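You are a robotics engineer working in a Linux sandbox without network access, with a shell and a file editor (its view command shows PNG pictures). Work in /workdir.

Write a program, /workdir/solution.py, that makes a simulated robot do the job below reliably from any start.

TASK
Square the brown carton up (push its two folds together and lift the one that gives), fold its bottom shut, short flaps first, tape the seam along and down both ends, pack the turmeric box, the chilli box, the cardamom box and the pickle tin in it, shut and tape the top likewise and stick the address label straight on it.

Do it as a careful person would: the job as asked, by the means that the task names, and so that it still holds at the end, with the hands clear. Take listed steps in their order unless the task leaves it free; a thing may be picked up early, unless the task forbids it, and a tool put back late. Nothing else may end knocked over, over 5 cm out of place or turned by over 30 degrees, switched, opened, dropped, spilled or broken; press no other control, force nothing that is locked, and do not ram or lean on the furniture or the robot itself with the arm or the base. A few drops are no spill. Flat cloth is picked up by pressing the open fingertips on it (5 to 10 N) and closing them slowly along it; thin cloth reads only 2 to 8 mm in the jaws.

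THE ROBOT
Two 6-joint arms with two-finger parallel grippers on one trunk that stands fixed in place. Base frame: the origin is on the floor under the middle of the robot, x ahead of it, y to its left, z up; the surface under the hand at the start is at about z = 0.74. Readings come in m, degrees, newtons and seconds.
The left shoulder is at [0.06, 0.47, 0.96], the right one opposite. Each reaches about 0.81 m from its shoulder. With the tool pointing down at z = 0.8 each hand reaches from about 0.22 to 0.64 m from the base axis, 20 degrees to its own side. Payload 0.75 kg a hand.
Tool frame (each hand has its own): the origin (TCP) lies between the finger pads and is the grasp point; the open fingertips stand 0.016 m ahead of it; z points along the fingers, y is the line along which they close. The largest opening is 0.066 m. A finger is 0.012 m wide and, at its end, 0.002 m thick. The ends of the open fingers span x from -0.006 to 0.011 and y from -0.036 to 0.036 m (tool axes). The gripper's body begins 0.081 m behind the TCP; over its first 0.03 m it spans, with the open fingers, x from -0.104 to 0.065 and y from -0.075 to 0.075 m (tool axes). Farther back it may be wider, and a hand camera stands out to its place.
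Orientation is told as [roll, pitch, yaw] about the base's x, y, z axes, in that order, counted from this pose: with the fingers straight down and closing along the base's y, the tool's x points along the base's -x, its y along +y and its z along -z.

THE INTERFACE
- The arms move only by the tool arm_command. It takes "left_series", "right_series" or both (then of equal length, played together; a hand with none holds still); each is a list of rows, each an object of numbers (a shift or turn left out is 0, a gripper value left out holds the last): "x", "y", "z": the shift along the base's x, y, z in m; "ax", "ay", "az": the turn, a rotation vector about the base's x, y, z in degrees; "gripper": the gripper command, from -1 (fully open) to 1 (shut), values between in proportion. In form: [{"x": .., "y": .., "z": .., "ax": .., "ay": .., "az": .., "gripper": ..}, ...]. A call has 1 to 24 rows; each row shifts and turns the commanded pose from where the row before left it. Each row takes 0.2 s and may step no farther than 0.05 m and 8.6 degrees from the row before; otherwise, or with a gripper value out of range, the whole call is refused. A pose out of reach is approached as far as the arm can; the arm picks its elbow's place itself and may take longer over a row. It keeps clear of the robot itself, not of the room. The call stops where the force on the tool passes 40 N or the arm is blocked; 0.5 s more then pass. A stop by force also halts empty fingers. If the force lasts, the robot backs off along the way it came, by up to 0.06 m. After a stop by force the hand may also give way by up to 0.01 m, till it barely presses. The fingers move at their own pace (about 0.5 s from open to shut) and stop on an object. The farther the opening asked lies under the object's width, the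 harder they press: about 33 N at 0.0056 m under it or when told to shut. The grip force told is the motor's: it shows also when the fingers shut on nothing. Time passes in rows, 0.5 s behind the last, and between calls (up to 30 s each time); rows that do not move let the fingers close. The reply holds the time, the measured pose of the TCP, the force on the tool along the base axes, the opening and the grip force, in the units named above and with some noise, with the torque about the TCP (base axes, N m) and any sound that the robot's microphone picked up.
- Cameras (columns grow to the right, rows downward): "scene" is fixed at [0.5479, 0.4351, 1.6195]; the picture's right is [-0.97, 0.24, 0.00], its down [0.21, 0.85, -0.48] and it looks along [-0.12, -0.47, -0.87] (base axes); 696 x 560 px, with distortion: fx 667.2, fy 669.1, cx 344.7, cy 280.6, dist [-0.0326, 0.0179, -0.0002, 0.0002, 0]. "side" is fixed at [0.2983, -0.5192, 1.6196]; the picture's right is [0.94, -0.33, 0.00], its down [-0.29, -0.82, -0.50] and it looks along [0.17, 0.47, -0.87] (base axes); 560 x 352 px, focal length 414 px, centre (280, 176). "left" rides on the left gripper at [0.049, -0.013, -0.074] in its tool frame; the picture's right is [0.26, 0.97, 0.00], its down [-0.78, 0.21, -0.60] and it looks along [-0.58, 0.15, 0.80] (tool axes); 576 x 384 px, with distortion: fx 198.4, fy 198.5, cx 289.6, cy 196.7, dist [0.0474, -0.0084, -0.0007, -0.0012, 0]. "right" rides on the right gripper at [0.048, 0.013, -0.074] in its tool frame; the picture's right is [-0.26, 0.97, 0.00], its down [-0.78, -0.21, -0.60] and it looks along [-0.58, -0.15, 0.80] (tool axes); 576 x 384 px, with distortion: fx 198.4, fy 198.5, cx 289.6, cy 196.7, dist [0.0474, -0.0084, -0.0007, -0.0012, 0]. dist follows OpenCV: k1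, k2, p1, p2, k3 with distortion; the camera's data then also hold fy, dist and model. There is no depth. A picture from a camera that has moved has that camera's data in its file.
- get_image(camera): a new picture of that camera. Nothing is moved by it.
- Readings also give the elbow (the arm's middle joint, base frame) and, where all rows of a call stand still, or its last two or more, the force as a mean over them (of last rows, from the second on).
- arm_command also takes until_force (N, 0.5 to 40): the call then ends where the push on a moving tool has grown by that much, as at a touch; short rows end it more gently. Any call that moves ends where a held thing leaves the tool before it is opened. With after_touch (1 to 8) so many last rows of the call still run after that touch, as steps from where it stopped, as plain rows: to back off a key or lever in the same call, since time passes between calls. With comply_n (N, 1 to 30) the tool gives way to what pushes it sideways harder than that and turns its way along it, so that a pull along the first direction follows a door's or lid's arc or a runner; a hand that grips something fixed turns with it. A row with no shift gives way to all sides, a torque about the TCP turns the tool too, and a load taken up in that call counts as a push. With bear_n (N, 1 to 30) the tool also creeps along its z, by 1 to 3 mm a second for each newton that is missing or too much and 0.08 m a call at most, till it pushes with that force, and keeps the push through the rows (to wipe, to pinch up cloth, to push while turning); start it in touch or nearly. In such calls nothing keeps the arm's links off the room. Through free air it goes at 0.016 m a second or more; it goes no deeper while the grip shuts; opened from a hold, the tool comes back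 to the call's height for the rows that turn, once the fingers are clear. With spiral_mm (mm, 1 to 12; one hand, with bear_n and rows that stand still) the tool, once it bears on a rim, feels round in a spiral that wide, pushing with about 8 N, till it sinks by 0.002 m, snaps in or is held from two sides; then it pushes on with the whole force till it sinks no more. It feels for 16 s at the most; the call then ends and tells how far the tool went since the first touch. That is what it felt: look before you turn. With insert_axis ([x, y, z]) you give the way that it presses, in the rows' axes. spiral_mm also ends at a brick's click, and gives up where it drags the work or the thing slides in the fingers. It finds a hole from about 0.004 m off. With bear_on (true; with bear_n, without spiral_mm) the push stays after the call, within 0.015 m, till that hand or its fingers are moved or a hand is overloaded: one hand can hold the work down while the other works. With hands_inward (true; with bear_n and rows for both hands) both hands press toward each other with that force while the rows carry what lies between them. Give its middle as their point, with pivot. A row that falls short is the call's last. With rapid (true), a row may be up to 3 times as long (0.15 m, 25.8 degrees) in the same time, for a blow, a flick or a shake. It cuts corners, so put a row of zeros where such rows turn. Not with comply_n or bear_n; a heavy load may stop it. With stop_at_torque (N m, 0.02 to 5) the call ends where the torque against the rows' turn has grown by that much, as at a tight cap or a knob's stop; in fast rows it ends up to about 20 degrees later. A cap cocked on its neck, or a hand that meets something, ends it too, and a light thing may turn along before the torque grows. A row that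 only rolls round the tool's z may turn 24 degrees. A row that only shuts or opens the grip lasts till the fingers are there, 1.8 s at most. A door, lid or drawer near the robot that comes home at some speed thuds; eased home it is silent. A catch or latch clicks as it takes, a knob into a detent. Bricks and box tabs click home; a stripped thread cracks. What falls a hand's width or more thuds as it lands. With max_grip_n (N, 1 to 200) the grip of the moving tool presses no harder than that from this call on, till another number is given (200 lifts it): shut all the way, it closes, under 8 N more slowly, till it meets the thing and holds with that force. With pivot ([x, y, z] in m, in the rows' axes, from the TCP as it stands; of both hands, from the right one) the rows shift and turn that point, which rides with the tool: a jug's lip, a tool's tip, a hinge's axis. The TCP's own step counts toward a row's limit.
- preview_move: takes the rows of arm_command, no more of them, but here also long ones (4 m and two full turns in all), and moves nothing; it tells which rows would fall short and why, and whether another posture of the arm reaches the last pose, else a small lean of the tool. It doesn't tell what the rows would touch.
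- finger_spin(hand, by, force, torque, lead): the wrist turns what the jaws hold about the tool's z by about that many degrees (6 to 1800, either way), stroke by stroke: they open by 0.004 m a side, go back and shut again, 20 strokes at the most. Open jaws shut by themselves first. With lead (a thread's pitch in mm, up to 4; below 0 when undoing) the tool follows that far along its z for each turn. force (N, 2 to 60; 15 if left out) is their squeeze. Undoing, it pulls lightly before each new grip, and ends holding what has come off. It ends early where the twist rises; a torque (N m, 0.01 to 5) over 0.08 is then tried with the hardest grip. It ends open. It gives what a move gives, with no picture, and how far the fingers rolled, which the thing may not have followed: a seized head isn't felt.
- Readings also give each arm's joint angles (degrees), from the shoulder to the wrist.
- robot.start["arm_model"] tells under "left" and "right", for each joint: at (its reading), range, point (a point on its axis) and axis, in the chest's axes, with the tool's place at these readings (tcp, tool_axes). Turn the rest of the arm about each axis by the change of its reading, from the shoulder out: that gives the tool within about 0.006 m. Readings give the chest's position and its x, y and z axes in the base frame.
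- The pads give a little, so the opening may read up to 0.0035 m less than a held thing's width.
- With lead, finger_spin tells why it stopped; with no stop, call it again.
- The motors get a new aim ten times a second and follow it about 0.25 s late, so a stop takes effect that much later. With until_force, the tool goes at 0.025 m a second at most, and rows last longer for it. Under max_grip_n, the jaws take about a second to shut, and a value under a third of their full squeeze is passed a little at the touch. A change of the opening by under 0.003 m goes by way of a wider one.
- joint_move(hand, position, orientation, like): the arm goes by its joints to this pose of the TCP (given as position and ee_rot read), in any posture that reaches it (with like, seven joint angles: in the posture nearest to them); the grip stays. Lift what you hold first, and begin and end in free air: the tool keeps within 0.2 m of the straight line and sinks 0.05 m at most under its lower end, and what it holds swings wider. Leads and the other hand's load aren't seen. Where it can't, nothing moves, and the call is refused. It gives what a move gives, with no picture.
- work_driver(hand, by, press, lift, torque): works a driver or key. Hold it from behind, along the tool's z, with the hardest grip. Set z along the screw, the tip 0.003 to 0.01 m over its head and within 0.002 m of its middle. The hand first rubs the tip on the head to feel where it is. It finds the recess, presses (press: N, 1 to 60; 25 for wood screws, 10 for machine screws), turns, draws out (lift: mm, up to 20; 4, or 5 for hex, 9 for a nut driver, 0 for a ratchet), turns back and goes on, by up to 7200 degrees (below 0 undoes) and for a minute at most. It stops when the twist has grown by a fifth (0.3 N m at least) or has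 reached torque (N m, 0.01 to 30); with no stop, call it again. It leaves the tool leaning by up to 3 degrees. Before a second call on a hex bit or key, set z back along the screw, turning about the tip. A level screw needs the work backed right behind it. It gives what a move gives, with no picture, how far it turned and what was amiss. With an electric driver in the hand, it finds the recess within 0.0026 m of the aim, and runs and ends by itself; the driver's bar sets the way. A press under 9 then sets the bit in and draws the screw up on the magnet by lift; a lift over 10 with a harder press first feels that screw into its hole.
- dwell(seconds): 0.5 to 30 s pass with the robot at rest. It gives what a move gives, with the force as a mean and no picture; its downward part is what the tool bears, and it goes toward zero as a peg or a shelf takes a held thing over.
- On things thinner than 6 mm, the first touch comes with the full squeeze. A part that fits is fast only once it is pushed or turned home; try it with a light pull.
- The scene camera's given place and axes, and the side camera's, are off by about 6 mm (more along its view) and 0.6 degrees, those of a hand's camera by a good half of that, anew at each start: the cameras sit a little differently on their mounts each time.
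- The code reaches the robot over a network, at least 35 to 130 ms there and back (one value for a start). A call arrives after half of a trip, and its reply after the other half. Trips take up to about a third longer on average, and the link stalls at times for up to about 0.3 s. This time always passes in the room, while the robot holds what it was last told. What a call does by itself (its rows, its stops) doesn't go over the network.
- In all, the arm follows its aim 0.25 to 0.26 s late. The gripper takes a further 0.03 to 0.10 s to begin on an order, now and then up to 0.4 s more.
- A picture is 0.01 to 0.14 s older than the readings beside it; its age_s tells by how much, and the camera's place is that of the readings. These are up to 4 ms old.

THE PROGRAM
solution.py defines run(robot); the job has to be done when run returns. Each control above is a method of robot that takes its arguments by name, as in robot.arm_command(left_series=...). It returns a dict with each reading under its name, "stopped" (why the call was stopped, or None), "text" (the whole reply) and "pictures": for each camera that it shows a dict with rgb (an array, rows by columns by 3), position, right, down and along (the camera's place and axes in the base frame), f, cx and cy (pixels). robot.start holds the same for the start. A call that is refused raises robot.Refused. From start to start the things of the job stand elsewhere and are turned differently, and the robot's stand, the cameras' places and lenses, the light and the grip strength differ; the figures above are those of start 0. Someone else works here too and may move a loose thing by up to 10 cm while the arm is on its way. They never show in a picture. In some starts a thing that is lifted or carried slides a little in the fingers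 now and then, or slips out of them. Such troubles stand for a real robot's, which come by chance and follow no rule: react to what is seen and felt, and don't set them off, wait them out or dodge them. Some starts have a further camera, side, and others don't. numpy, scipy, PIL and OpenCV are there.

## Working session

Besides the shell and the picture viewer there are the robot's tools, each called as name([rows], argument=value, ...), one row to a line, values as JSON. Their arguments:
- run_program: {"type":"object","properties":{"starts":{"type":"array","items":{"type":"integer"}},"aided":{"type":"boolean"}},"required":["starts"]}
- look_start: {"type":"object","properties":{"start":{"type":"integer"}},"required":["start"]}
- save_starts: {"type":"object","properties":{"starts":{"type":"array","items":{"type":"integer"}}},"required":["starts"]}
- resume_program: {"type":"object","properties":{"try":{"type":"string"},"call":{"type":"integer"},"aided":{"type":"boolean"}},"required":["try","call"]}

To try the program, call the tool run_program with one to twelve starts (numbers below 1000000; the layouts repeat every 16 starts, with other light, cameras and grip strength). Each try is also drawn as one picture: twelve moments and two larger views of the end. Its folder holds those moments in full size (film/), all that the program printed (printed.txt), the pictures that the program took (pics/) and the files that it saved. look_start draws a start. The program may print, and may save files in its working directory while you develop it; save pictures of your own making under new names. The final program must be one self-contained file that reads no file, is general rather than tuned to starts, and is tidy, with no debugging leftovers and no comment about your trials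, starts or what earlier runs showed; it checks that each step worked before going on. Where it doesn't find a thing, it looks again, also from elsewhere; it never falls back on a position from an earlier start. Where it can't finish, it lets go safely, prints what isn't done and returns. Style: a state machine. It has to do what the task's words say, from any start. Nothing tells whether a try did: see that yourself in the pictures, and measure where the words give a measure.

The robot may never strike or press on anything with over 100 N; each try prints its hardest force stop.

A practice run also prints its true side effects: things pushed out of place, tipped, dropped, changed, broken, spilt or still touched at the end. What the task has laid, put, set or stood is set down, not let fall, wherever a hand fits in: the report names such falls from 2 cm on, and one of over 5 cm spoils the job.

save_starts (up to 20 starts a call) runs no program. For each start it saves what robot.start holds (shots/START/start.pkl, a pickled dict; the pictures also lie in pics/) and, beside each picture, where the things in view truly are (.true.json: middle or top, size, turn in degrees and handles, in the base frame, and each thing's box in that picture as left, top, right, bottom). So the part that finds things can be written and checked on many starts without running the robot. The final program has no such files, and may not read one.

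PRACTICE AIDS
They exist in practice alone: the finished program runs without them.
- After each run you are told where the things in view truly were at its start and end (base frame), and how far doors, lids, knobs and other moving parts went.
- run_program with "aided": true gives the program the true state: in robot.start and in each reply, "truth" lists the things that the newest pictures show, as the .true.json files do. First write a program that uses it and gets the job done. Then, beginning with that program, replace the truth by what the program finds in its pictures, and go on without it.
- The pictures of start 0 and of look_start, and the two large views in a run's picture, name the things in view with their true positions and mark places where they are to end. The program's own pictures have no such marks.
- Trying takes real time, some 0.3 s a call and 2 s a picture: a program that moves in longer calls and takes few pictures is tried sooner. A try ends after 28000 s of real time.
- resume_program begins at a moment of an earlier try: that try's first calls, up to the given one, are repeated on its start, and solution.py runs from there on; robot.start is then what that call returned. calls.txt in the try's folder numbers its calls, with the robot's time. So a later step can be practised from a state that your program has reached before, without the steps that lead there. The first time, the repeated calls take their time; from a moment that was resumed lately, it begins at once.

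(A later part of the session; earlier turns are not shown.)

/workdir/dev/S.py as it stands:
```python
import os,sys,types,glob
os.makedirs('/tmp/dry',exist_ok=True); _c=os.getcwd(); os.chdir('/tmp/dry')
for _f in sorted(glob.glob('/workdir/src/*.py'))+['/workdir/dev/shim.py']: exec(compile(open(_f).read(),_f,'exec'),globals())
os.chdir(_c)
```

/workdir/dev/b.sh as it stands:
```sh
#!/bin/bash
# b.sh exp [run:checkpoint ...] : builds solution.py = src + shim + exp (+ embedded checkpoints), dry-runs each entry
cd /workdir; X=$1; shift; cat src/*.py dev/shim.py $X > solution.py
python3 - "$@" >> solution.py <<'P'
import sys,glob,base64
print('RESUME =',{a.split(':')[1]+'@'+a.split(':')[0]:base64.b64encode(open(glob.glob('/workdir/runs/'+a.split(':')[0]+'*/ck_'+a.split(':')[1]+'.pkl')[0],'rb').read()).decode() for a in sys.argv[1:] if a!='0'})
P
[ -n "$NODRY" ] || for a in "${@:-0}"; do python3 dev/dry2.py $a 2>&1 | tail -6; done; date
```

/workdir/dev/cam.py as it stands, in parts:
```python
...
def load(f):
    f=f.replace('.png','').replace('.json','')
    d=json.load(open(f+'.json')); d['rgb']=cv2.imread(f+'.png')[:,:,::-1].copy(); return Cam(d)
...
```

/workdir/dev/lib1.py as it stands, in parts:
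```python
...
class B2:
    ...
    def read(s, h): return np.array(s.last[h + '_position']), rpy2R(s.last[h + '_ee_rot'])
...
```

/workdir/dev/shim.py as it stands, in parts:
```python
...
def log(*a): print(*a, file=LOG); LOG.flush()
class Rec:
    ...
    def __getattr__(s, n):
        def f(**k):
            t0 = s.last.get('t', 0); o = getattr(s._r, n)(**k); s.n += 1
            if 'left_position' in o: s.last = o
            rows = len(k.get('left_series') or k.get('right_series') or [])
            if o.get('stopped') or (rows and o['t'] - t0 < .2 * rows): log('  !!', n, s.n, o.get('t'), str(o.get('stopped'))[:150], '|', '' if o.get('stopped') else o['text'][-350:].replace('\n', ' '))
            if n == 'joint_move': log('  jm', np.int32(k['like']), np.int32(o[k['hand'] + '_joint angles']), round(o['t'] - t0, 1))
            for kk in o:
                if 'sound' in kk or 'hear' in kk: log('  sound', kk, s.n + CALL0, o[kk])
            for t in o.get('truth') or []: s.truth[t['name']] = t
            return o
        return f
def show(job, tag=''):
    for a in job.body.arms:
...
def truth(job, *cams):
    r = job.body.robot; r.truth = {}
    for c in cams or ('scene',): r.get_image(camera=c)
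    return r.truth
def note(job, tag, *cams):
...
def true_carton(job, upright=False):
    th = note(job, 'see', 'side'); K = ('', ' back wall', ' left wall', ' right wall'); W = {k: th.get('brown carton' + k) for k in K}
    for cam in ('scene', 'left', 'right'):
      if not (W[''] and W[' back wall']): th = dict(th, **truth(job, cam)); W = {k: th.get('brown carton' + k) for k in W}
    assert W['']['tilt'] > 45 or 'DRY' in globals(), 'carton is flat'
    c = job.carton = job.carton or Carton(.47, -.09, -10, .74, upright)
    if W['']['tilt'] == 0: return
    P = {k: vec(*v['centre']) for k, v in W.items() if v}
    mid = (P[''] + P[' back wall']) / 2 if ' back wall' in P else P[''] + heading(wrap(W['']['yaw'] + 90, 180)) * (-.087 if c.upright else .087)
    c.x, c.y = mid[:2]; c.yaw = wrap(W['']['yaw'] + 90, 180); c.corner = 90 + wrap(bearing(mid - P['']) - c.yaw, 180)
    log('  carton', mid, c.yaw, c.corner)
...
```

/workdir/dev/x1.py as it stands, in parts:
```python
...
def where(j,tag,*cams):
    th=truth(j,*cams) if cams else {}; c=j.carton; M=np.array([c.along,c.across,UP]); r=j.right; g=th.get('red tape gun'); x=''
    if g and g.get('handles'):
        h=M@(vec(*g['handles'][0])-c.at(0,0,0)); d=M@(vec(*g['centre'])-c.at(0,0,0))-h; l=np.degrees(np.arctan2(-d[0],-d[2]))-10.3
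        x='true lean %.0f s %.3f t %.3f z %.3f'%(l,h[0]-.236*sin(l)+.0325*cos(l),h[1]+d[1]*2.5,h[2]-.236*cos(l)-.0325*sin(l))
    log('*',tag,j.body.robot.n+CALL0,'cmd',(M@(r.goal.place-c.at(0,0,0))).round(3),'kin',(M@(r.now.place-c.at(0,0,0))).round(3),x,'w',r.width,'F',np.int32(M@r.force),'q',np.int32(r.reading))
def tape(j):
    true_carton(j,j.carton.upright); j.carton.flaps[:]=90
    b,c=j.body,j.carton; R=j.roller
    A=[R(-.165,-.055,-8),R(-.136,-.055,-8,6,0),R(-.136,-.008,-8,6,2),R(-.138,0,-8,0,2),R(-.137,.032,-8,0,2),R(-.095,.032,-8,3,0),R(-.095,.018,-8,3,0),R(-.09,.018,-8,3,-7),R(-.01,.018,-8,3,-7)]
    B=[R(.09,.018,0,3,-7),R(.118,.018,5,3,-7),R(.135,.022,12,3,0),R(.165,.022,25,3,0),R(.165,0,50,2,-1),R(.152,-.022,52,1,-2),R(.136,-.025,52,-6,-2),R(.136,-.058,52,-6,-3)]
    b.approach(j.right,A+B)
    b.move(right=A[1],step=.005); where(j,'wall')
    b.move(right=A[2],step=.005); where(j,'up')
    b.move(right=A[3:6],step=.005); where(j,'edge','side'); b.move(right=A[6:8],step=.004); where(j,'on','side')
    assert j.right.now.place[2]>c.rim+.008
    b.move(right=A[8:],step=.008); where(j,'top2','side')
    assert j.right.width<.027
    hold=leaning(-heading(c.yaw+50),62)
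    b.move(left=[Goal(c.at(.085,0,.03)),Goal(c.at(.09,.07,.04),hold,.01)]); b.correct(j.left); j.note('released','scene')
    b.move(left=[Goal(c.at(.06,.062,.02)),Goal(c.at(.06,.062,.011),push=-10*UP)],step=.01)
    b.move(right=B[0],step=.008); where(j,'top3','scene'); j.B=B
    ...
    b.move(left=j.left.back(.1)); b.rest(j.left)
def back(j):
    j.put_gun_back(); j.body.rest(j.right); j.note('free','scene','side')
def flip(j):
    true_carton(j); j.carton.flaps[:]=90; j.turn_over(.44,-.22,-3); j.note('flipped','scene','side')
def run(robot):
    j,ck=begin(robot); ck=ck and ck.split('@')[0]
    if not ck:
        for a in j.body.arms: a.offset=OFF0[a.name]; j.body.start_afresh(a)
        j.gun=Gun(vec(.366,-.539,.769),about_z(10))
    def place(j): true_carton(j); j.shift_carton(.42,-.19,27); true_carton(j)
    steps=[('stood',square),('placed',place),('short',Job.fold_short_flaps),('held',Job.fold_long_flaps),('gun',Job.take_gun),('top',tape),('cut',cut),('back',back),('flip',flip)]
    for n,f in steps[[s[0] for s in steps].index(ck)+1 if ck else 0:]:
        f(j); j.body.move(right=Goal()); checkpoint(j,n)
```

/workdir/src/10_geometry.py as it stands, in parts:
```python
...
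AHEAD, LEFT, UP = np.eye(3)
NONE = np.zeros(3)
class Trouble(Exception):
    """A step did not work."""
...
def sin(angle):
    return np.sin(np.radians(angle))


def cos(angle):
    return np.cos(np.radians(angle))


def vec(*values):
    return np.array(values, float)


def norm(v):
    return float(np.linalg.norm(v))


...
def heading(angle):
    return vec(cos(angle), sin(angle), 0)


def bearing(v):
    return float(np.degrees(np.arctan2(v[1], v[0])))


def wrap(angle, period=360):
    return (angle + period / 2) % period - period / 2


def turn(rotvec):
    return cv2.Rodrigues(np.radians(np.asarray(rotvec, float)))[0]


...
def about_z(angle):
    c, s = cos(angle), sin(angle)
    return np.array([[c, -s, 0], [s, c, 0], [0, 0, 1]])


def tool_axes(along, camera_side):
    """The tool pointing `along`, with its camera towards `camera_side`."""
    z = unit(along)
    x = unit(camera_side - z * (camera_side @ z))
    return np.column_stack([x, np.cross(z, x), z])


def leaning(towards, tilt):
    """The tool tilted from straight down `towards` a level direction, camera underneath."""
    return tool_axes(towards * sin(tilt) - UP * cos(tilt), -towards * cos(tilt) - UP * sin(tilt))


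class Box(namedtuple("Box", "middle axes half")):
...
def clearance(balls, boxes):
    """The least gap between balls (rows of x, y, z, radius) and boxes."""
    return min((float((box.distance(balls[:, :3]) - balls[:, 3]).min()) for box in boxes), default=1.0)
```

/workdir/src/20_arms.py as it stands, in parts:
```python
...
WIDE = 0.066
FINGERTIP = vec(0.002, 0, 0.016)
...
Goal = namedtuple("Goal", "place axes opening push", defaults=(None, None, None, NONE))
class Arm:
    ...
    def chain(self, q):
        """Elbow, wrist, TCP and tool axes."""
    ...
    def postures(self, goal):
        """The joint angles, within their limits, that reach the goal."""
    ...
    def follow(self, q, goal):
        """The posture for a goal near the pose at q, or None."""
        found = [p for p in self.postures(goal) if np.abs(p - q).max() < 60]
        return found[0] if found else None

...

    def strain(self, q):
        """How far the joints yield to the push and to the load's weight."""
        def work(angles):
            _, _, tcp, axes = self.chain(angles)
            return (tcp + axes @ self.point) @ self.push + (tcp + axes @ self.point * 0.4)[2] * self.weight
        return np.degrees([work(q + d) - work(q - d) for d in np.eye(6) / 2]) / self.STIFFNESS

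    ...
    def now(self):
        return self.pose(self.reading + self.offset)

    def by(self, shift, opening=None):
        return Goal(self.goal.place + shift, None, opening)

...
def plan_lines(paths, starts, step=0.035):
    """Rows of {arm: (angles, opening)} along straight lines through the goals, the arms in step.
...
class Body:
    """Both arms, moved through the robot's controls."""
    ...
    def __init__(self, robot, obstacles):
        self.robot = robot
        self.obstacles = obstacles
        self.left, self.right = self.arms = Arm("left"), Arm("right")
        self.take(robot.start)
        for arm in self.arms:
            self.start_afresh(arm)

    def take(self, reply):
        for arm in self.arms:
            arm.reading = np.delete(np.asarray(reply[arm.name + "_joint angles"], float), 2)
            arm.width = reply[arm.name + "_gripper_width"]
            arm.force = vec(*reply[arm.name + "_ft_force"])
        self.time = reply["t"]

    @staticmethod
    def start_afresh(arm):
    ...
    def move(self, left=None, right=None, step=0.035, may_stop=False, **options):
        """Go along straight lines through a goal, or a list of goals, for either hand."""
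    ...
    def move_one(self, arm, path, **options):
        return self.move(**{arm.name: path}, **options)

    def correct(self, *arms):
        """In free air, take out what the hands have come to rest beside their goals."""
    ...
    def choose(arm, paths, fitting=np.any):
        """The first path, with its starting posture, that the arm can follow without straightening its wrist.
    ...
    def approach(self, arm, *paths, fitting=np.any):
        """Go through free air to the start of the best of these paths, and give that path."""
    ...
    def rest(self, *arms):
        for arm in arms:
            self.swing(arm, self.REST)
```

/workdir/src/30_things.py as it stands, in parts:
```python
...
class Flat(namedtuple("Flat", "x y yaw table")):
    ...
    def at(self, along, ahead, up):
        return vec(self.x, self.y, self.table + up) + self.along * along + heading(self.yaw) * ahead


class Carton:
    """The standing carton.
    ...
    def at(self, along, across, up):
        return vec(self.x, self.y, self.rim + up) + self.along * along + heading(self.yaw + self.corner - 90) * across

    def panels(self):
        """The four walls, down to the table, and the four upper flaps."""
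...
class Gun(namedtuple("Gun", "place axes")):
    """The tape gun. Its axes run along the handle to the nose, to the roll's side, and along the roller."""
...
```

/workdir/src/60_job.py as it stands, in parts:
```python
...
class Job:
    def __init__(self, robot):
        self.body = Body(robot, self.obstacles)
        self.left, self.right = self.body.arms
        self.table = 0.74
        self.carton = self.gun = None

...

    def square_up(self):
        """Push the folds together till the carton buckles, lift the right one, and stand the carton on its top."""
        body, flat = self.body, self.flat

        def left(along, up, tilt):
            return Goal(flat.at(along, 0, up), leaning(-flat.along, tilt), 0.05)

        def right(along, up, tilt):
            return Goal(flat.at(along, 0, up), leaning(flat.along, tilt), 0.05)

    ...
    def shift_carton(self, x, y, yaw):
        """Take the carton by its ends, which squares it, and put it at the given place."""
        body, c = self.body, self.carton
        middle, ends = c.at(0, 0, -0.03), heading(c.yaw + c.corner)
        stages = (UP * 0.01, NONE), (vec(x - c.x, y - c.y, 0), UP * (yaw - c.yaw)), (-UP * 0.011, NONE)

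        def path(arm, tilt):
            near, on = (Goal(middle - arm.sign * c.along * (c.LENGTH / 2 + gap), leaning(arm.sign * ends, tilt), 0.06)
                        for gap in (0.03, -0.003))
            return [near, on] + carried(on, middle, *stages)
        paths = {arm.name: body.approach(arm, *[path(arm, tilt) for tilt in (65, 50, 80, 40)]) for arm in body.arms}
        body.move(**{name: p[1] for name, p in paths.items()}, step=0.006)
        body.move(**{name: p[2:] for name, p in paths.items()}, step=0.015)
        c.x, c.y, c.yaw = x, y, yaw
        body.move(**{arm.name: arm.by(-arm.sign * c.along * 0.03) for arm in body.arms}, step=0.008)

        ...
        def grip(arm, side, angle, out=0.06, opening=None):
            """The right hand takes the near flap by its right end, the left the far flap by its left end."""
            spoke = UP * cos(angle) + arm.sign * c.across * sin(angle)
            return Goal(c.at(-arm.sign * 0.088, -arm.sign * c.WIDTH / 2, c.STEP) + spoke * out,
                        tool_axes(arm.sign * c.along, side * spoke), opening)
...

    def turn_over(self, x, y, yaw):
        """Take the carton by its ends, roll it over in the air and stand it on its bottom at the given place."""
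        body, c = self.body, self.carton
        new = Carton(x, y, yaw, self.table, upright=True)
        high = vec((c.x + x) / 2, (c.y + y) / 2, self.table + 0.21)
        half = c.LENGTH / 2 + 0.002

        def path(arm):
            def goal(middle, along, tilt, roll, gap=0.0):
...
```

```bash
cd /workdir && python3 - <<'P'
s=open('src/30_things.py').read()
s=s.rstrip('\n')+'''


# How a good is gripped: tilted along it, tilted across it, rolled about the fingers, and how far behind its middle.
Hold = namedtuple("Hold", "tilt aside roll behind", defaults=(0, 0, 0.0))


class Good(namedtuple("Good", "name size x y yaw floor")):
    """A thing to be packed; the jaws take it across its second size."""
    GRIP_HEIGHT = 0.025

    @property
    def box(self):
        return Box(vec(self.x, self.y, self.floor + self.size[2] / 2), about_z(self.yaw), vec(*self.size) / 2)

    def balls(self):
        reach = heading(self.yaw) * (self.size[0] - self.size[1] * 0.9) / 2
        return np.array([(*(self.box.middle + reach * k), self.size[1] * 0.55) for k in (-1, 0, 1)])

    def turns(self):
        """The same good under each yaw that it looks the same in."""
        return [self._replace(yaw=self.yaw + a) for a in range(0, 360, 30 if self.name == "pickle tin" else 180)]

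    def grasp(self, hold, lift=0.0, opening=None):
        towards = heading(self.yaw)
        axes = turn(towards * hold.aside) @ leaning(towards, hold.tilt) @ about_z(hold.roll)
        tcp = vec(self.x, self.y, self.floor + self.GRIP_HEIGHT + lift) - towards * hold.behind
        return Goal(tcp + axes @ FINGERTIP, axes, opening)


class Feeder(namedtuple("Feeder", "x y yaw table")):
    """The label feeder, from the label's middle; `yaw` points away from the label's free end."""
    LABEL, HEIGHT = vec(0.114, 0.076, 0), 0.075

    def boxes(self):
        axes, top = about_z(self.yaw), vec(self.x, self.y, self.table + self.HEIGHT)
        return [Box(top + axes @ vec(0.026, 0, -self.HEIGHT / 2), axes, vec(0.118, 0.12, self.HEIGHT) / 2),
                Box(top, axes, self.LABEL / 2)]


'''
open('src/30_things.py','w').write(s)

s=open('src/20_arms.py').read()
s=s.replace('''    def strain(self, q):''','''    def room_along(self, path, boxes):
        """The least gap to the boxes at the path's goals, in the best posture; -1 where it is out of reach."""
        def room(q):
            gaps = []
            for goal in path:
                q = self.follow(q, goal)
                if q is None or abs(q[4]) < 18:
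                    return -1
                gaps.append(clearance(self.balls(q, WIDE), boxes))
            return min(gaps)
        return max(map(room, self.postures(path[0])), default=-1)

    def strain(self, q):''')
s=s.replace('''        self.time = reply["t"]
''','''        self.time = reply["t"]
        self.heard += " " + (reply.get("heard") or "")
''')
s=s.replace('''        self.take(robot.start)
''','''        self.heard = ""
        self.take(robot.start)
''')
open('src/20_arms.py','w').write(s)

s=open('src/60_job.py').read()
a=s.index('        self.carton = self.gun = None'); b=s.index('    def square_up')
s=s[:a]+'''        self.carton = self.gun = self.feeder = None
        self.goods, self.packed = {}, []

    def things(self, but=None):
        """Boxes round what stands on the table, and round the robot's platform."""
        boxes = [Box(vec(0, 0, 0.6), np.eye(3), vec(0.17, 0.7, 0.23))]
        boxes += [good.box for name, good in self.goods.items() if name != but]
        if self.carton and but != "carton":
            boxes += self.carton.panels()
        if self.gun and not self.holds_gun:
            boxes += self.gun.boxes()
        if self.feeder:
            boxes += self.feeder.boxes()
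        return boxes

    def obstacles(self):
        return self.things() + [Box(vec(0.8, 0, self.table - 0.1), np.eye(3), vec(0.6, 1.2, 0.1))]

    @property
    def holds_gun(self):
        return self.right.weight == Gun.WEIGHT

'''+s[b:]
s=s.replace('''        stages = (UP * 0.01, NONE), (vec(x - c.x, y - c.y, 0), UP * (yaw - c.yaw)), (-UP * 0.011, NONE)
''','''        stages = (UP * 0.01, NONE), (vec(x - c.x, y - c.y, 0), UP * (yaw - c.yaw)), (-UP * 0.011, NONE)
        squeeze = 5 if self.packed else 0
''').replace('''                        for gap in (0.03, -0.003))
            return''','''                        for gap in (0.03, -0.003))
            on = on._replace(push=arm.sign * c.along * squeeze)
            return''')
s=s.replace('''    def turn_over(self''','''    def tape(self):
        body, c, roller = self.body, self.carton, self.roller
        self.see_carton()
        rising = [roller(-0.165, -0.05, -8), roller(-0.136, -0.05, -8, 6), roller(-0.136, -0.008, -8, 6, 1),
                  roller(-0.134, 0.014, -8, 5, 1), roller(-0.125, 0.03, -8, 2), roller(-0.108, 0.03, -8),
                  roller(-0.106, 0.018, -8), roller(-0.1, 0.018, -8, 1, -7)]
        along = [roller(-0.01, 0.018, -8, 1, -7), roller(0.09, 0.018, 0, 1, -7)]
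        falling = [roller(0.124, 0.018, 5, 2, -7), roller(0.14, 0.02, 12, 2), roller(0.17, 0.02, 25),
                   roller(0.17, 0, 50), roller(0.152, -0.012, 52), roller(0.136, -0.014, 52, -6, -2),
                   roller(0.136, -0.056, 52, -6, -3)]
        cutting = [roller(0.14, -0.056, 38), roller(0.16, -0.06, 14), roller(0.19, -0.06, 14), roller(0.195, 0.06, 20)]
        body.approach(self.right, rising + along + falling + cutting)
        body.move(right=rising[1:5], step=0.005)
        self.where("edge")
        body.move(right=rising[5:], step=0.005)
        self.where("on")
        if self.right.now.place[2] < c.rim + 0.008 and 'DRY' not in globals():
            raise Trouble("the roller slid off the edge")
        body.move(right=along[0], step=0.008)
        holding = leaning(-heading(c.yaw + 50), 62)
        body.move(left=[Goal(c.at(0.085, 0, 0.03)), Goal(c.at(0.09, 0.07, 0.04), holding, 0.01)])
        body.correct(self.left)
        body.move(left=[Goal(c.at(0.06, 0.062, 0.02)), Goal(c.at(0.06, 0.062, 0.011), push=-UP * 10)], step=0.01)
        body.move(right=along[1], step=0.008)
        body.move(right=falling, step=0.006)
        self.where("down")
        body.move(right=cutting, step=0.012)
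        body.move(left=self.left.back(0.1))
        body.rest(self.left)

    def turn_over(self''')
s=s.rstrip('\n')+'''

    def room_at(self, arm, good, hold):
        return arm.room_along([good.grasp(hold, lift) for lift in (0.07, 0)], self.things(but=good.name))

    def lift_good(self, arm, good, hold):
        body = self.body
        body.approach(arm, [good.grasp(hold, 0.06, WIDE), good.grasp(hold)])
        good = self.see_good_from(arm, good)
        body.move_one(arm, good.grasp(hold, good.size[2]), step=0.012)
        body.correct(arm)
        body.move_one(arm, good.grasp(hold), step=0.008)
        body.move_one(arm, Goal(opening=0))
        _, _, tcp, axes = arm.chain(arm.aim)
        arm.weight, arm.load = 1.2, np.c_[(good.balls()[:, :3] - tcp) @ axes, np.full(3, 0.022)]
        del self.goods[good.name]
        body.move_one(arm, good.grasp(hold, 0.07), step=0.02)
        self.note("lifted " + good.name)
        if abs(arm.width - good.size[1]) > 0.008 and 'DRY' not in globals():
            raise Trouble("the %s is not in the hand" % good.name)

    def free_spots(self, good, keep_out=()):
        """Places on the table for a good, each with the room round it."""
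        boxes = self.things(but=good.name)
        for x in np.arange(0.3, 0.62, 0.02):
            for y in np.arange(-0.04, 0.5, 0.02):
                for arm in self.body.arms if self.on_table(x, y) else ():
                    spot = good._replace(x=x, y=y, yaw=bearing(vec(x, y, 0) - arm.shoulder))
                    room = clearance(spot.balls(), boxes)
                    if room > 0.02 and clearance(spot.balls(), keep_out) > 0.008:
                        yield room, spot

    def relocate(self, good, spots):
        """Put a good on the first of the spots that the left hand can take it to."""
        body, arm = self.body, self.left
        grips = [(min(self.room_at(arm, turned, hold), 0.015) - (hold.tilt + 3 * abs(hold.aside)) / 1e4, turned, hold)
                 for turned in good.turns() for hold in self.HOLDS]
        for score, turned, hold in sorted(grips, key=lambda grip: -grip[0])[:12]:
            spot = score > -0.012 and next((end for spot in spots for end in spot.turns()
                                            if self.room_at(arm, end, hold) > 0.01), None)
            if spot:
                break
        else:
            raise Trouble("the %s cannot be moved" % good.name)
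        self.note(("relocate", turned, hold, spot))
        self.lift_good(arm, turned, hold)
        body.approach(arm, [spot.grasp(hold, 0.06), spot.grasp(hold)])
        body.move(left=spot.grasp(hold, -0.002), step=0.012)
        arm.weight, arm.load = 0.0, arm.load[:0]
        body.move(left=Goal(opening=WIDE))
        self.goods[good.name] = spot
        body.move(left=spot.grasp(hold, 0.07), step=0.02)

    HOLDS = [Hold(tilt, aside, roll) for tilt in (0, 20, 38) for aside in (0, -12, 12, -22, 22) for roll in (0, 180)]

    def packing_grip(self, good, hold):
        """The good, turned as the right hand best takes it for packing; None where it cannot."""
        room, turned = max(((min(self.room_at(self.right, turned, hold), 0.02) - abs(wrap(turned.yaw - 65)) / 1e5, turned)
                            for turned in good.turns()), key=lambda grip: grip[0])
        return turned if room > 0.008 else None

    def pack(self):
        body, arm = self.body, self.right
        first = len(self.packed) < 2
        hold, along = (Hold(28, behind=0.015), 0.057) if first else (Hold(10), -0.012)
        names = ("turmeric box", "chilli box") if first else ("cardamom box", "pickle tin")
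        self.see_goods()
        self.see_carton()
        due = sorted((self.goods[name] for name in names if name in self.goods), key=lambda good: good.y)
        good = next(filter(None, (self.packing_grip(good, hold) for good in due)), None)
        if not good:
            spots = sorted(self.free_spots(due[0]), key=lambda s: norm(vec(s[1].x - 0.39, s[1].y - 0.03)) - min(s[0], 0.05))
            body.rest(arm)
            self.relocate(due[0], [spot for _, spot in spots[:60] if self.room_at(arm, spot, hold) > 0.016])
            body.rest(self.left)
            return
        self.lift_good(arm, good, hold)
        c, side = self.carton, (-1) ** len(self.packed)
        axes = turn(-c.along * 24 * side) @ leaning(c.along, hold.tilt)

        def inside(short, lift):
            return Goal(c.at(along - short, 0.04 * side, 0.031 - c.DEPTH + lift) + axes @ FINGERTIP, axes)
        body.approach(arm, [inside(0.015, 0.2), inside(0.015, 0)])
        body.move(right=inside(0.015, 0.11), step=0.025)
        body.correct(arm)
        body.move(right=[inside(0.015, 0.01), inside(0, 0.006), inside(0, 0)], step=0.012)
        self.note("inside", "side")
        arm.weight, arm.load = 0.0, arm.load[:0]
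        body.move(right=Goal(opening=min(good.size[1] + 0.012, WIDE)))
        body.move(right=[inside(0.008, 0.04), inside(0.012, 0.2)], step=0.015)
        self.packed.append(good.name)

    def take_label(self):
        body, arm = self.body, self.left
        self.see_feeder()
        label = self.feeder.boxes()[1]
        for skew, side in ((skew, side) for skew in (0, -20, 20, -35) for side in (1, -1)):
            path = [self.label_grip(label.middle, self.feeder.yaw, skew, side, back, up)
                    for back, up in ((0.04, 0), (0, 0), (0.015, 0.012), (0.04, 0.07))]
            if body.choose(arm, [path]):
                break
        body.approach(arm, [path[0]._replace(opening=0.03)] + path[1:])
        body.move(left=path[1], step=0.008)
        body.move(left=Goal(opening=0))
        body.move(left=path[2:], step=0.008)
        self.label_hold = skew, side
        arm.load = np.array([(0, 0, 0.075, 0.04)])
        self.note("label", "scene")

    @staticmethod
    def label_grip(middle, yaw, skew, side, back, up):
        """The fingers, nearly level, on the free end of a label that lies flat at `middle`."""
        return Goal(middle - heading(yaw) * (0.043 + back) + UP * up,
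                    tool_axes(heading(yaw + skew) * cos(15) - UP * sin(15), heading(yaw + skew + 90 * side)))

    def stick_label(self):
        body, c = self.body, self.carton
        across, top = -0.041, c.STEP + c.BOARD / 2
        laying = [self.label_grip(c.at(0, across, top), c.yaw - 90, *self.label_hold, back, up)
                  for back, up in ((-0.011, 0.08), (-0.011, 0.048), (-0.005, 0.03), (-0.002, 0.016))]

        def dab(along):
            on = Goal(c.at(along, across, top), leaning(c.along, 15), 0.05)
            return [on._replace(place=on.place + UP * 0.015), on, on._replace(push=-UP * 8)]
        body.approach(self.left, laying)
        self.note("hover", "scene")
        body.move(left=laying[1:], step=0.005)
        self.note("laid", "scene")
        body.approach(self.right, [dab(-0.03)[0]._replace(place=c.at(-0.03, across, 0.05))] + dab(-0.03))
        body.move(right=dab(-0.03), step=0.008)
        body.move(left=Goal(opening=0.012))
        body.move(left=self.left.by(c.along * 0.04), step=0.004)
        self.left.load = self.left.load[:0]
        body.move(left=self.left.by(c.along * 0.05 + UP * 0.04))
        self.note("left off", "scene")
        lifted = dab(-0.03)[0]
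        for along in (-0.048, -0.012, 0.008, 0.028, 0.048):
            body.move(right=[lifted] + dab(along), step=0.01)
            lifted = dab(along)[0]
        body.move(right=self.right.by(UP * 0.05))
        body.rest(*body.arms)
'''
open('src/60_job.py','w').write(s)

s=open('dev/x1.py').read()
a=s.index('def tape(j)'); b=s.index('def back(j)')
s=s[:a]+'''Job.where=where
SIZES={'turmeric box':(.09,.05,.034),'chilli box':(.09,.05,.034),'cardamom box':(.075,.045,.03),'pickle tin':(.056,.056,.042)}
def see_goods(j):
    if 'DRY' in globals() and (j.goods or j.packed): return
    th=truth(j,'scene')
    for n in SIZES:
        if n in th:
            t=th[n]; log('   ',n,t['centre'],t['yaw'],t['tilt'])
            if n not in j.packed: j.goods[n]=Good(n,SIZES[n],*t['centre'][:2],t['yaw'],.74)
Job.see_goods=see_goods; Job.see_good_from=lambda j,a,g:g; Job.on_table=lambda j,x,y: x>.31 and y<.33
def see_feeder(j): j.feeder=Feeder(.566,.165,0,.74)
Job.see_feeder=see_feeder; Body.heard=''
def pack(j):
    while len(j.packed)<4: j.pack()
    j.body.rest(j.right); j.see_goods(); j.note('packed','side')
def label(j):
    true_carton(j); j.take_label(); j.stick_label(); log(j.note('done','scene','side').get('address label'))
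'''+s[b:]
s=s.replace("j.turn_over(.44,-.22,-3)","j.turn_over(.43,-.22,0)")
s=s.replace("('top',tape),('cut',cut),('back',back),('flip',flip)]","('cut',Job.tape),('back',back),('flip',flip),('packed',pack),('placed2',place),('short2',Job.fold_short_flaps),('held2',Job.fold_long_flaps),('gun2',Job.take_gun),('cut2',Job.tape),('back2',back),('label',label)]\n    j.__dict__.setdefault('goods',{}); j.__dict__.setdefault('packed',[]); see_feeder(j)")
s=s.replace("        f(j); j.body.move","        print(n); f(j); j.body.move")
open('dev/x1.py','w').write(s)
P
time dev/b.sh dev/x1.py 043:gun; grep -v '^   [lr] ' /tmp/dry/log.txt | cut -c1-330 | grep -v '^\* see\|^  carton' | tail -40
```

```text
  File "/workdir/solution.py", line 797, in tape
    body.move(left=[Goal(c.at(0.06, 0.062, 0.02)), Goal(c.at(0.06, 0.062, 0.011), push=-UP * 10)], step=0.01)
    ~~~~~~~~~^^^^^^^^^^^^^^^^^^^^^^^^^^^^^^^^^^^^^^^^^^^^^^^^^^^^^^^^^^^^^^^^^^^^^^^^^^^^^^^^^^^^^^^^^^^^^^^^
  File "/workdir/solution.py", line 349, in move
    raise Trouble("a move leads out of reach")
solution.Trouble: a move leads out of reach
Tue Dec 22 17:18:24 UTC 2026
* edge 109 cmd [-0.125  0.     0.03 ] kin [-0.11   0.004  0.039]  w 0.0216 F [ 0  2 -7] q [  4 -12 129 -44 -36  48]
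* on 110 cmd [-0.1    0.     0.018] kin [-0.098 -0.009 -0.01 ]  w 0.0216 F [ 0  2 -7] q [  9 -10 133 -35 -34  36]
real	0m0.663s
user	0m0.704s
sys	0m0.084s
```

```bash
cd /workdir && wc -l src/* && grep -n "def " src/60_job.py | head -60 && cat > dev/f6.py <<'P'
exec(open('/workdir/dev/S.py').read())
import pickle
class R: start=pickle.load(open('/workdir/shots/0/start.pkl','rb'))
j=Job(R); L,Rr=j.left,j.right
j.gun_in_hand=Gun(Gun.GRIP*vec(-1,1,1),np.diag([1.,-1,-1])); Rr.point=j.gun_in_hand.at(Gun.ROLLER); Rr.load=np.array([(*j.gun_in_hand.at(b[:3]),b[3]) for b in Gun.BALLS])
for pose in ((.42,-.19,27),(.41,-.18,27),(.42,-.18,22),(.42,-.17,20)):
  for up in (False,True):
    c=j.carton=Carton(*pose,.74,up); r=j.roller; B=[]
    for g in (r(-.01,.018,-8),r(.04,.018,-4),r(.09,.018,0),r(.124,.018,5),r(.17,.02,25),r(.17,0,50),r(.136,-.014,52),r(.136,-.056,52),r(.14,-.056,38),r(.16,-.06,14)):
        qs=[q for q in Rr.postures(g) if q[4]<0]
        if qs: B.append(Rr.balls(qs[0],.022))
        else: print('  unreachable',g.place)
    B=np.vstack(B); res=[]
    for d in (40,50,60,70):
        for tilt in (55,62,68,74):
            for s in (.06,.085):
                g=Goal(c.at(s,.064,.011),leaning(-heading(c.yaw+d),tilt)); w=g.place-g.axes@(L.point+UP*L.HAND)-L.shoulder; qs=L.postures(g)
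                if not qs: continue
                M=L.balls(qs[0],.01); gap=(np.linalg.norm(M[:,None,:3]-B[:,:3],axis=2)-M[:,3:]-B[:,3]).min()
                res.append('d%d t%d s%d: reach%3d gap%3d cart%3d q5 %d'%(d,tilt,s*1e3,(.595-norm(w))*1e3,gap*1e3,clearance(M[4:10].tolist() and np.vstack([M[4:10],M[14:]]),c.panels()[:4]+[Box(c.at(0,0,0),about_z(c.yaw),vec(.087,.122,.006))])*1e3,qs[0][4]))
    if not up: print(pose,up); print('\n'.join('  '+' | '.join(res[i:i+3]) for i in range(0,len(res),3)))
P
python3 dev/f6.py
```

```text
   98 src/10_geometry.py
  354 src/20_arms.py
  115 src/30_things.py
  406 src/60_job.py
  973 total
4:    def __init__(self, robot):
11:    def things(self, but=None):
23:    def obstacles(self):
27:    def holds_gun(self):
30:    def square_up(self):
34:        def left(along, up, tilt):
37:        def right(along, up, tilt):
40:        def span():
79:    def shift_carton(self, x, y, yaw):
86:        def path(arm, tilt):
97:    def fold_short_flaps(self):
100:        def arc(arm, angle):
122:    def fold_long_flaps(self):
125:        def grip(arm, side, angle, out=0.06, opening=None):
157:    def gun_grips(self):
168:    def take_gun(self):
187:    def put_gun_back(self):
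201:    def roller(self, along, up, lean, push_along=0.0, push_up=0.0):
208:    def tape(self):
238:    def turn_over(self, x, y, yaw):
245:        def path(arm):
246:            def goal(middle, along, tilt, roll, gap=0.0):
268:    def room_at(self, arm, good, hold):
271:    def lift_good(self, arm, good, hold):
287:    def free_spots(self, good, keep_out=()):
298:    def relocate(self, good, spots):
321:    def packing_grip(self, good, hold):
327:    def pack(self):
346:        def inside(short, lift):
358:    def take_label(self):
376:    def label_grip(middle, yaw, skew, side, back, up):
381:    def stick_label(self):
387:        def dab(along):
(0.42, -0.19, 27) False
  d40 t68 s85: reach  3 gap 19 cart  4 q5 72 | d40 t74 s85: reach  7 gap 20 cart  0 q5 72 | d50 t55 s85: reach 18 gap  7 cart 13 q5 61
  d50 t62 s60: reach  5 gap 10 cart  8 q5 61 | d50 t62 s85: reach 28 gap 10 cart  8 q5 58 | d50 t68 s60: reach 12 gap 12 cart  4 q5 59
  d50 t68 s85: reach 35 gap 14 cart  4 q5 58 | d50 t74 s60: reach 17 gap 15 cart  0 q5 59 | d50 t74 s85: reach 40 gap 17 cart  0 q5 59
  d60 t55 s60: reach 19 gap-12 cart 13 q5 50 | d60 t55 s85: reach 43 gap -9 cart 13 q5 48 | d60 t62 s60: reach 32 gap -9 cart  8 q5 47
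  d60 t62 s85: reach 55 gap -7 cart  9 q5 46 | d60 t68 s60: reach 41 gap -8 cart  4 q5 46 | d60 t68 s85: reach 64 gap -4 cart  5 q5 46
  d60 t74 s60: reach 47 gap -5 cart -1 q5 47 | d60 t74 s85: reach 71 gap  0 cart  1 q5 48 | d70 t55 s60: reach 39 gap-29 cart 13 q5 38
  d70 t55 s85: reach 63 gap-26 cart 13 q5 36 | d70 t62 s60: reach 54 gap-28 cart  8 q5 34 | d70 t62 s85: reach 78 gap-26 cart  8 q5 33
  d70 t68 s60: reach 64 gap-28 cart  4 q5 34 | d70 t68 s85: reach 88 gap-24 cart  4 q5 34 | d70 t74 s60: reach 72 gap-25 cart  0 q5 36
  d70 t74 s85: reach 96 gap-20 cart  0 q5 37
(0.41, -0.18, 27) False
  d40 t55 s85: reach  5 gap 15 cart 13 q5 73 | d40 t62 s85: reach 12 gap 17 cart  8 q5 71 | d40 t68 s85: reach 17 gap 19 cart  4 q5 70
  d40 t74 s85: reach 21 gap 20 cart  0 q5 71 | d50 t55 s60: reach  9 gap  5 cart 13 q5 62 | d50 t55 s85: reach 32 gap  7 cart 13 q5 59
  d50 t62 s60: reach 19 gap 10 cart  8 q5 59 | d50 t62 s85: reach 42 gap 10 cart  8 q5 57 | d50 t68 s60: reach 26 gap 12 cart  4 q5 58
  d50 t68 s85: reach 49 gap 14 cart  4 q5 58 | d50 t74 s60: reach 32 gap 15 cart  0 q5 59 | d50 t74 s85: reach 55 gap 17 cart  0 q5 59
  d60 t55 s60: reach 33 gap-12 cart 13 q5 48 | d60 t55 s85: reach 57 gap -9 cart 13 q5 46 | d60 t62 s60: reach 46 gap -9 cart  8 q5 46
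  d60 t62 s85: reach 69 gap -7 cart  9 q5 45 | d60 t68 s60: reach 55 gap -8 cart  4 q5 45 | d60 t68 s85: reach 78 gap -4 cart  5 q5 46
  d60 t74 s60: reach 61 gap -5 cart -1 q5 47 | d60 t74 s85: reach 85 gap  0 cart  1 q5 48 | d70 t55 s60: reach 53 gap-29 cart 13 q5 36
  d70 t55 s85: reach 77 gap-26 cart 13 q5 34 | d70 t62 s60: reach 68 gap-28 cart  8 q5 33 | d70 t62 s85: reach 92 gap-26 cart  8 q5 33
  d70 t68 s60: reach 78 gap-28 cart  4 q5 33 | d70 t68 s85: reach102 gap-24 cart  4 q5 34 | d70 t74 s60: reach 86 gap-25 cart  0 q5 36
  d70 t74 s85: reach110 gap-20 cart  0 q5 38
(0.42, -0.18, 22) False
  d50 t55 s85: reach  3 gap  7 cart 13 q5 69 | d50 t62 s85: reach 12 gap 10 cart  8 q5 67 | d50 t68 s85: reach 18 gap 14 cart  4 q5 66
  d50 t74 s60: reach  0 gap 15 cart  0 q5 67 | d50 t74 s85: reach 22 gap 17 cart  0 q5 67 | d60 t55 s60: reach  7 gap-12 cart 13 q5 58
  d60 t55 s85: reach 30 gap -9 cart 13 q5 55 | d60 t62 s60: reach 19 gap -9 cart  8 q5 55 | d60 t62 s85: reach 41 gap -7 cart  9 q5 53
  d60 t68 s60: reach 26 gap -8 cart  4 q5 53 | d60 t68 s85: reach 49 gap -4 cart  5 q5 53 | d60 t74 s60: reach 32 gap -5 cart -1 q5 54
  d60 t74 s85: reach 54 gap  0 cart  1 q5 55 | d70 t55 s60: reach 30 gap-29 cart 13 q5 45 | d70 t55 s85: reach 53 gap-26 cart 13 q5 43
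  d70 t62 s60: reach 44 gap-28 cart  8 q5 41 | d70 t62 s85: reach 66 gap-26 cart  8 q5 41 | d70 t68 s60: reach 53 gap-28 cart  4 q5 41
  d70 t68 s85: reach 76 gap-24 cart  4 q5 41 | d70 t74 s60: reach 60 gap-25 cart  0 q5 42 | d70 t74 s85: reach 83 gap-20 cart  0 q5 44
(0.42, -0.17, 20) False
  d50 t55 s85: reach  1 gap  7 cart 13 q5 72 | d50 t62 s85: reach  8 gap 10 cart  8 q5 70 | d50 t68 s85: reach 14 gap 14 cart  4 q5 69
  d50 t74 s85: reach 18 gap 17 cart  0 q5 70 | d60 t55 s60: reach  6 gap-12 cart 13 q5 61 | d60 t55 s85: reach 28 gap -9 cart 13 q5 58
  d60 t62 s60: reach 17 gap -9 cart  8 q5 58 | d60 t62 s85: reach 38 gap -7 cart  9 q5 56 | d60 t68 s60: reach 24 gap -8 cart  4 q5 57
  d60 t68 s85: reach 46 gap -4 cart  5 q5 56 | d60 t74 s60: reach 30 gap -5 cart -1 q5 57 | d60 t74 s85: reach 51 gap  0 cart  1 q5 58
  d70 t55 s60: reach 30 gap-29 cart 13 q5 47 | d70 t55 s85: reach 52 gap-26 cart 13 q5 46 | d70 t62 s60: reach 43 gap-28 cart  8 q5 44
  d70 t62 s85: reach 65 gap-26 cart  8 q5 44 | d70 t68 s60: reach 52 gap-28 cart  4 q5 44 | d70 t68 s85: reach 74 gap-24 cart  4 q5 44
  d70 t74 s60: reach 59 gap-25 cart  0 q5 45 | d70 t74 s85: reach 81 gap-20 cart  0 q5 47
```

```bash
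cd /workdir && python3 - <<'P'
s=open('src/60_job.py').read()
a=s.index("        holding = leaning(-heading(c.yaw + 50), 62)"); b=s.index("        body.move(right=along[1]")
s=s[:a]+'''        aside = self.left.first_possible(
            [Goal(c.at(0.085, 0, 0.03)), Goal(c.at(0.1, 0.068, 0.035), leaning(-heading(c.yaw + slant), 63), 0.01),
             Goal(c.at(0.075, 0.064, 0.02)), Goal(c.at(0.075, 0.064, 0.011), push=-UP * 10), Goal(c.at(0.06, 0.064, 0))]
            for slant in (48, 52, 56, 60))
        body.move(left=aside[:2])
        body.correct(self.left)
        body.move(left=aside[2:4], step=0.01)
'''+s[b:]
open('src/60_job.py','w').write(s)
s=open('src/20_arms.py').read()
s=s.replace('''    def strain(self, q):''','''    def first_possible(self, paths):
        """The first of the paths that the arm can follow from where it is."""
        for path in paths:
            if plan_lines({self: path}, {self: self.aim}):
                return path
        raise Trouble("the %s arm does not reach" % self.name)

    def strain(self, q):''')
open('src/20_arms.py','w').write(s)
P
sed -i 's/shift_carton(.42,-.19,27)/shift_carton(.415,-.185,27)/' dev/x1.py; dev/b.sh dev/x1.py 043:gun; grep -v '^   [lr] ' /tmp/dry/log.txt | cut -c1-330 | grep -v '^\* see\|^  carton' | tail -40
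```

```text
held2
gun2
cut2
back2
label
dry ok, t 828.7
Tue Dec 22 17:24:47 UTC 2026
* lifted cardamom box call 230 t 424.3 
* lifted cardamom box call 247 t 451.1 
* inside call 255 t 464.1  | carton [0.446, -0.085, 0.742] y-90.0 t0
* ('relocate', Good(name='pickle tin', size=(0.056, 0.056, 0.042), x=0.473, y=0.26, yaw=174.0, floor=0.74), Hold(tilt=0, aside=0, roll=0, behind=0.0), Good(name='pickle tin', size=(0.056, 0.056, 0.042), x=np.float64(0.38000000000000006), y=np.float64(0.019999999999999997), yaw=56.853004167744, floor=0.74)) call 259 t 471.9 
* lifted pickle tin call 269 t 488.3 
* lifted pickle tin call 287 t 522.5 
* inside call 296 t 539.9  | carton [0.446, -0.085, 0.742] y-90.0 t0
* packed call 300 t 547.9  | carton [0.446, -0.085, 0.742] y-90.0 t0
== checkpoint packed call 301 t 548.9
  jm [ 33  34   0  81 -63 -12  47] [ 33  34   0  81 -63 -12  47] 2.0
== checkpoint placed2 call 315 t 573.5
* short call 319 t 579.5  | carton [0.446, -0.085, 0.742] y-90.0 t0
* pinch call 325 t 594.9 
== checkpoint short2 call 328 t 598.5
* fold right call 337 t 614.7  | carton [0.446, -0.085, 0.742] y-90.0 t0
* fold left call 346 t 626.7  | carton [0.446, -0.085, 0.742] y-90.0 t0
* creased call 350 t 631.1  | carton [0.446, -0.085, 0.742] y-90.0 t0
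  jm [ 30   2   0 107  -5   9 -13] [ 30   2   0 107  -5   9 -13] 2.0
* straddle call 358 t 648.1  | carton [0.446, -0.085, 0.742] y-90.0 t0
* held call 362 t 652.5  | carton [0.446, -0.085, 0.742] y-90.0 t0
== checkpoint held2 call 363 t 653.5
* gun call 371 t 671.5  | carton [0.446, -0.085, 0.742] y-90.0 t0
  jm [  2 -13   0 112 -73 -10  75] [  2 -13   0 112 -73 -10  75] 2.0
== checkpoint gun2 call 376 t 681.7
* edge 381 cmd [-0.125 -0.     0.03 ] kin [-0.111  0.004  0.037]  w 0.0 F [ 0  2 -7] q [  9   0 133 -30 -45  32]
* on 382 cmd [-0.1   -0.     0.018] kin [-0.096 -0.014 -0.01 ]  w 0.0 F [ 0  2 -7] q [ 14   2 137 -23 -45  23]
* down 390 cmd [ 0.136  0.    -0.056] kin [ 0.1    0.005 -0.066]  w 0.0 F [ 0  2 -7] q [ 79  43  95  60 -66 -87]
== checkpoint cut2 call 394 t 730.1
  jm [  4 -13   0 110 -73   6  76] [  4 -13   0 110 -73   6  76] 2.0
* free call 407 t 757.9  | carton [0.446, -0.085, 0.742] y-90.0 t0
== checkpoint back2 call 408 t 758.9
* label call 416 t 771.7  | carton [0.446, -0.085, 0.742] y-90.0 t0
  jm [ 64  44   0  76  11 -12 -95] [ 64  44   0  76  11 -12 -95] 2.0
* hover call 420 t 783.1  | carton [0.446, -0.085, 0.742] y-90.0 t0
* laid call 422 t 786.7  | carton [0.446, -0.085, 0.742] y-90.0 t0
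* left off call 430 t 800.7  | carton [0.446, -0.085, 0.742] y-90.0 t0
  jm [ 41   7   0 104   5  13 -55] [ 41   7   0 104   5  13 -55] 2.0
* done call 442 t 827.7  | carton [0.446, -0.085, 0.742] y-90.0 t0
{'name': 'address label', 'centre': [0.566, 0.165, 0.815], 'size': [0.076, 0.114, 0.0], 'yaw': -90.0, 'tilt': 0, 'foot_top_z': [0.814, 0.816], 'box': [230, 373, 330, 450]}
== checkpoint label call 443 t 828.7
```

```bash
cd /workdir && python3 - <<'P'
s=open('dev/shim.py').read()
s=s.replace("""            for t in o.get('truth') or []: s.truth[t['name']] = t
""","""            for t in o.get('truth') or []: s.truth[t['name']] = t
            if n == 'get_image' and 'DRY' not in globals():
                with open('shots.pkl', 'ab') as fh: pickle.dump(dict(call=s.n + CALL0, camera=k['camera'], pic={a: (cv2.imencode('.png', b)[1] if a == 'rgb' else b) for a, b in o['pictures'][k['camera']].items()}, truth=o.get('truth'), keys=list(o), read={a: b for a, b in s.last.items() if 'joint' in a or 'width' in a or a == 't'}), fh)
""")
s=s.replace("th = note(job, 'see', 'side'); K","th = note(job, 'see', 'side', 'scene', 'left', 'right'); K")
open('dev/shim.py','w').write(s)
P
dev/b.sh dev/x1.py 043:gun | tail -2
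```

```text
dry ok, t 828.7
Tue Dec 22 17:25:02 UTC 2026
```

resume_program(try="043_start0", call=104, aided=true)

```text
start 0: the program crashed; ended at 413 s after 158 calls; force stops 1, the hardest at 47 N; side effects: pa chilli is still touched; picture: runs/047_start0/film.png
truly, at the start (base frame, m): brown carton middle [0.446, -0.085, 0.742], turned -90.0 degrees; turmeric box middle [0.313, 0.108, 0.757], turned -90.0 degrees; brown carton inside top [0.401, -0.085, 0.828], turned -90.0 degrees; chilli box middle [0.371, 0.229, 0.757], turned -142.0 degrees; cardamom box middle [0.453, 0.101, 0.755], turned 70.0 degrees; pickle tin middle [0.473, 0.26, 0.761], turned 174.0 degrees; address label middle [0.566, 0.165, 0.815], turned -90.0 degrees; brown carton left bottom flap middle [0.356, -0.05, 0.749], turned to 0.0 degrees (shut 90.0, open 0.0); brown carton front bottom flap middle [0.352, -0.085, 0.742], turned to 0.0 degrees (shut 90.0, open 0.0); brown carton left wall middle [0.446, -0.05, 0.749], turned to 2.0 degrees (shut 90.0, open 0.0); brown carton back bottom flap middle [0.352, -0.255, 0.752], turned to 0.0 degrees (shut 90.0, open 0.0); brown carton back wall middle [0.446, -0.255, 0.752], turned to 178.0 degrees (shut 90.0, open 0.0); brown carton left top flap middle [0.536, -0.05, 0.749], turned to 0.0 degrees (shut 90.0, open 0.0); brown carton front top flap middle [0.54, -0.085, 0.742], turned to 0.0 degrees (shut 90.0, open 0.0); brown carton back top flap middle [0.54, -0.255, 0.752], turned to 0.0 degrees (shut 90.0, open 0.0); label feeder middle [0.592, 0.165, 0.777], turned -90.0 degrees
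truly, at the end (base frame, m): brown carton middle [0.508, -0.224, 0.792], turned -90.0 degrees; turmeric box middle [0.467, -0.152, 0.764], turned 88.0 degrees; brown carton inside top [0.421, -0.225, 0.748], turned -90.0 degrees; chilli box middle [0.386, -0.162, 0.842], turned 86.0 degrees; cardamom box middle [0.445, 0.253, 0.755], turned 73.0 degrees; pickle tin middle [0.48, 0.31, 0.761], turned 160.0 degrees; address label middle [0.566, 0.165, 0.815], turned -90.0 degrees; brown carton back top flap middle [0.335, -0.227, 0.886], turned to 0.5 degrees (shut 90.0, open 0.0); brown carton back wall middle [0.334, -0.227, 0.793], turned to 90.7 degrees (shut 90.0, open 0.0); brown carton left top flap middle [0.421, -0.104, 0.882], turned to -0.2 degrees (shut 90.0, open 0.0); brown carton left wall middle [0.421, -0.104, 0.792], turned to 89.3 degrees (shut 90.0, open 0.0); brown carton left bottom flap middle [0.421, -0.147, 0.746], turned to 89.9 degrees (shut 90.0, open 0.0); brown carton back bottom flap middle [0.378, -0.227, 0.742], turned to 89.9 degrees (shut 90.0, open 0.0); brown carton front top flap middle [0.507, -0.224, 0.886], turned to 1.3 degrees (shut 90.0, open 0.0); brown carton front bottom flap middle [0.465, -0.225, 0.742], turned to 90.1 degrees (shut 90.0, open 0.0); brown carton right bottom flap middle [0.421, -0.304, 0.746], turned to 89.9 degrees (shut 90.0, open 0.0)
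truly, parts that move: brown carton left bottom flap turns from 90 (shut) to 0 (open) degrees: 0 at the start, 0 to 90 on the way, 89.9 at the end; brown carton front bottom flap turns from 90 (shut) to 0 (open) degrees: 0 at the start, 0 to 90.3 on the way, 90.1 at the end; brown carton left wall turns from 90 (shut) to 0 (open) degrees: 2 at the start, 2 to 89.3 on the way, 89.3 at the end; brown carton back bottom flap turns from 90 (shut) to 0 (open) degrees: 0 at the start, 0 to 90 on the way, 89.9 at the end; brown carton back wall turns from 90 (shut) to 0 (open) degrees: 178 at the start, 90.7 to 178 on the way, 90.7 at the end; brown carton left top flap turns from 90 (shut) to 0 (open) degrees: 0 at the start, -0.2 to 0 on the way, -0.2 at the end; brown carton front top flap turns from 90 (shut) to 0 (open) degrees: 0 at the start, 0 to 1.3 on the way, 1.3 at the end; brown carton back top flap turns from 90 (shut) to 0 (open) degrees: 0 at the start, -0.7 to 0.6 on the way, 0.5 at the end
cut
back
flip
packed
Traceback (most recent call last):
  File "solution.py", line 1106, in run
    print(n); f(j); j.body.move(right=Goal()); checkpoint(j,n)
              ~^^^
  File "solution.py", line 1089, in pack
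    while len(j.packed)<4: j.pack()
                           ~~~~~~^^
  File "solution.py", line 928, in pack
    body.move(right=[inside(0.015, 0.01), inside(0, 0.006), inside(0, 0)], step=0.012)
    ~~~~~~~~~^^^^^^^^^^^^^^^^^^^^^^^^^^^^^^^^^^^^^^^^^^^^^^^^^^^^^^^^^^^^^^^^^^^^^^^^^
  File "solution.py", line 359, in move
    raise Trouble("a move was stopped")
<run_path>.Trouble: a move was stopped
```

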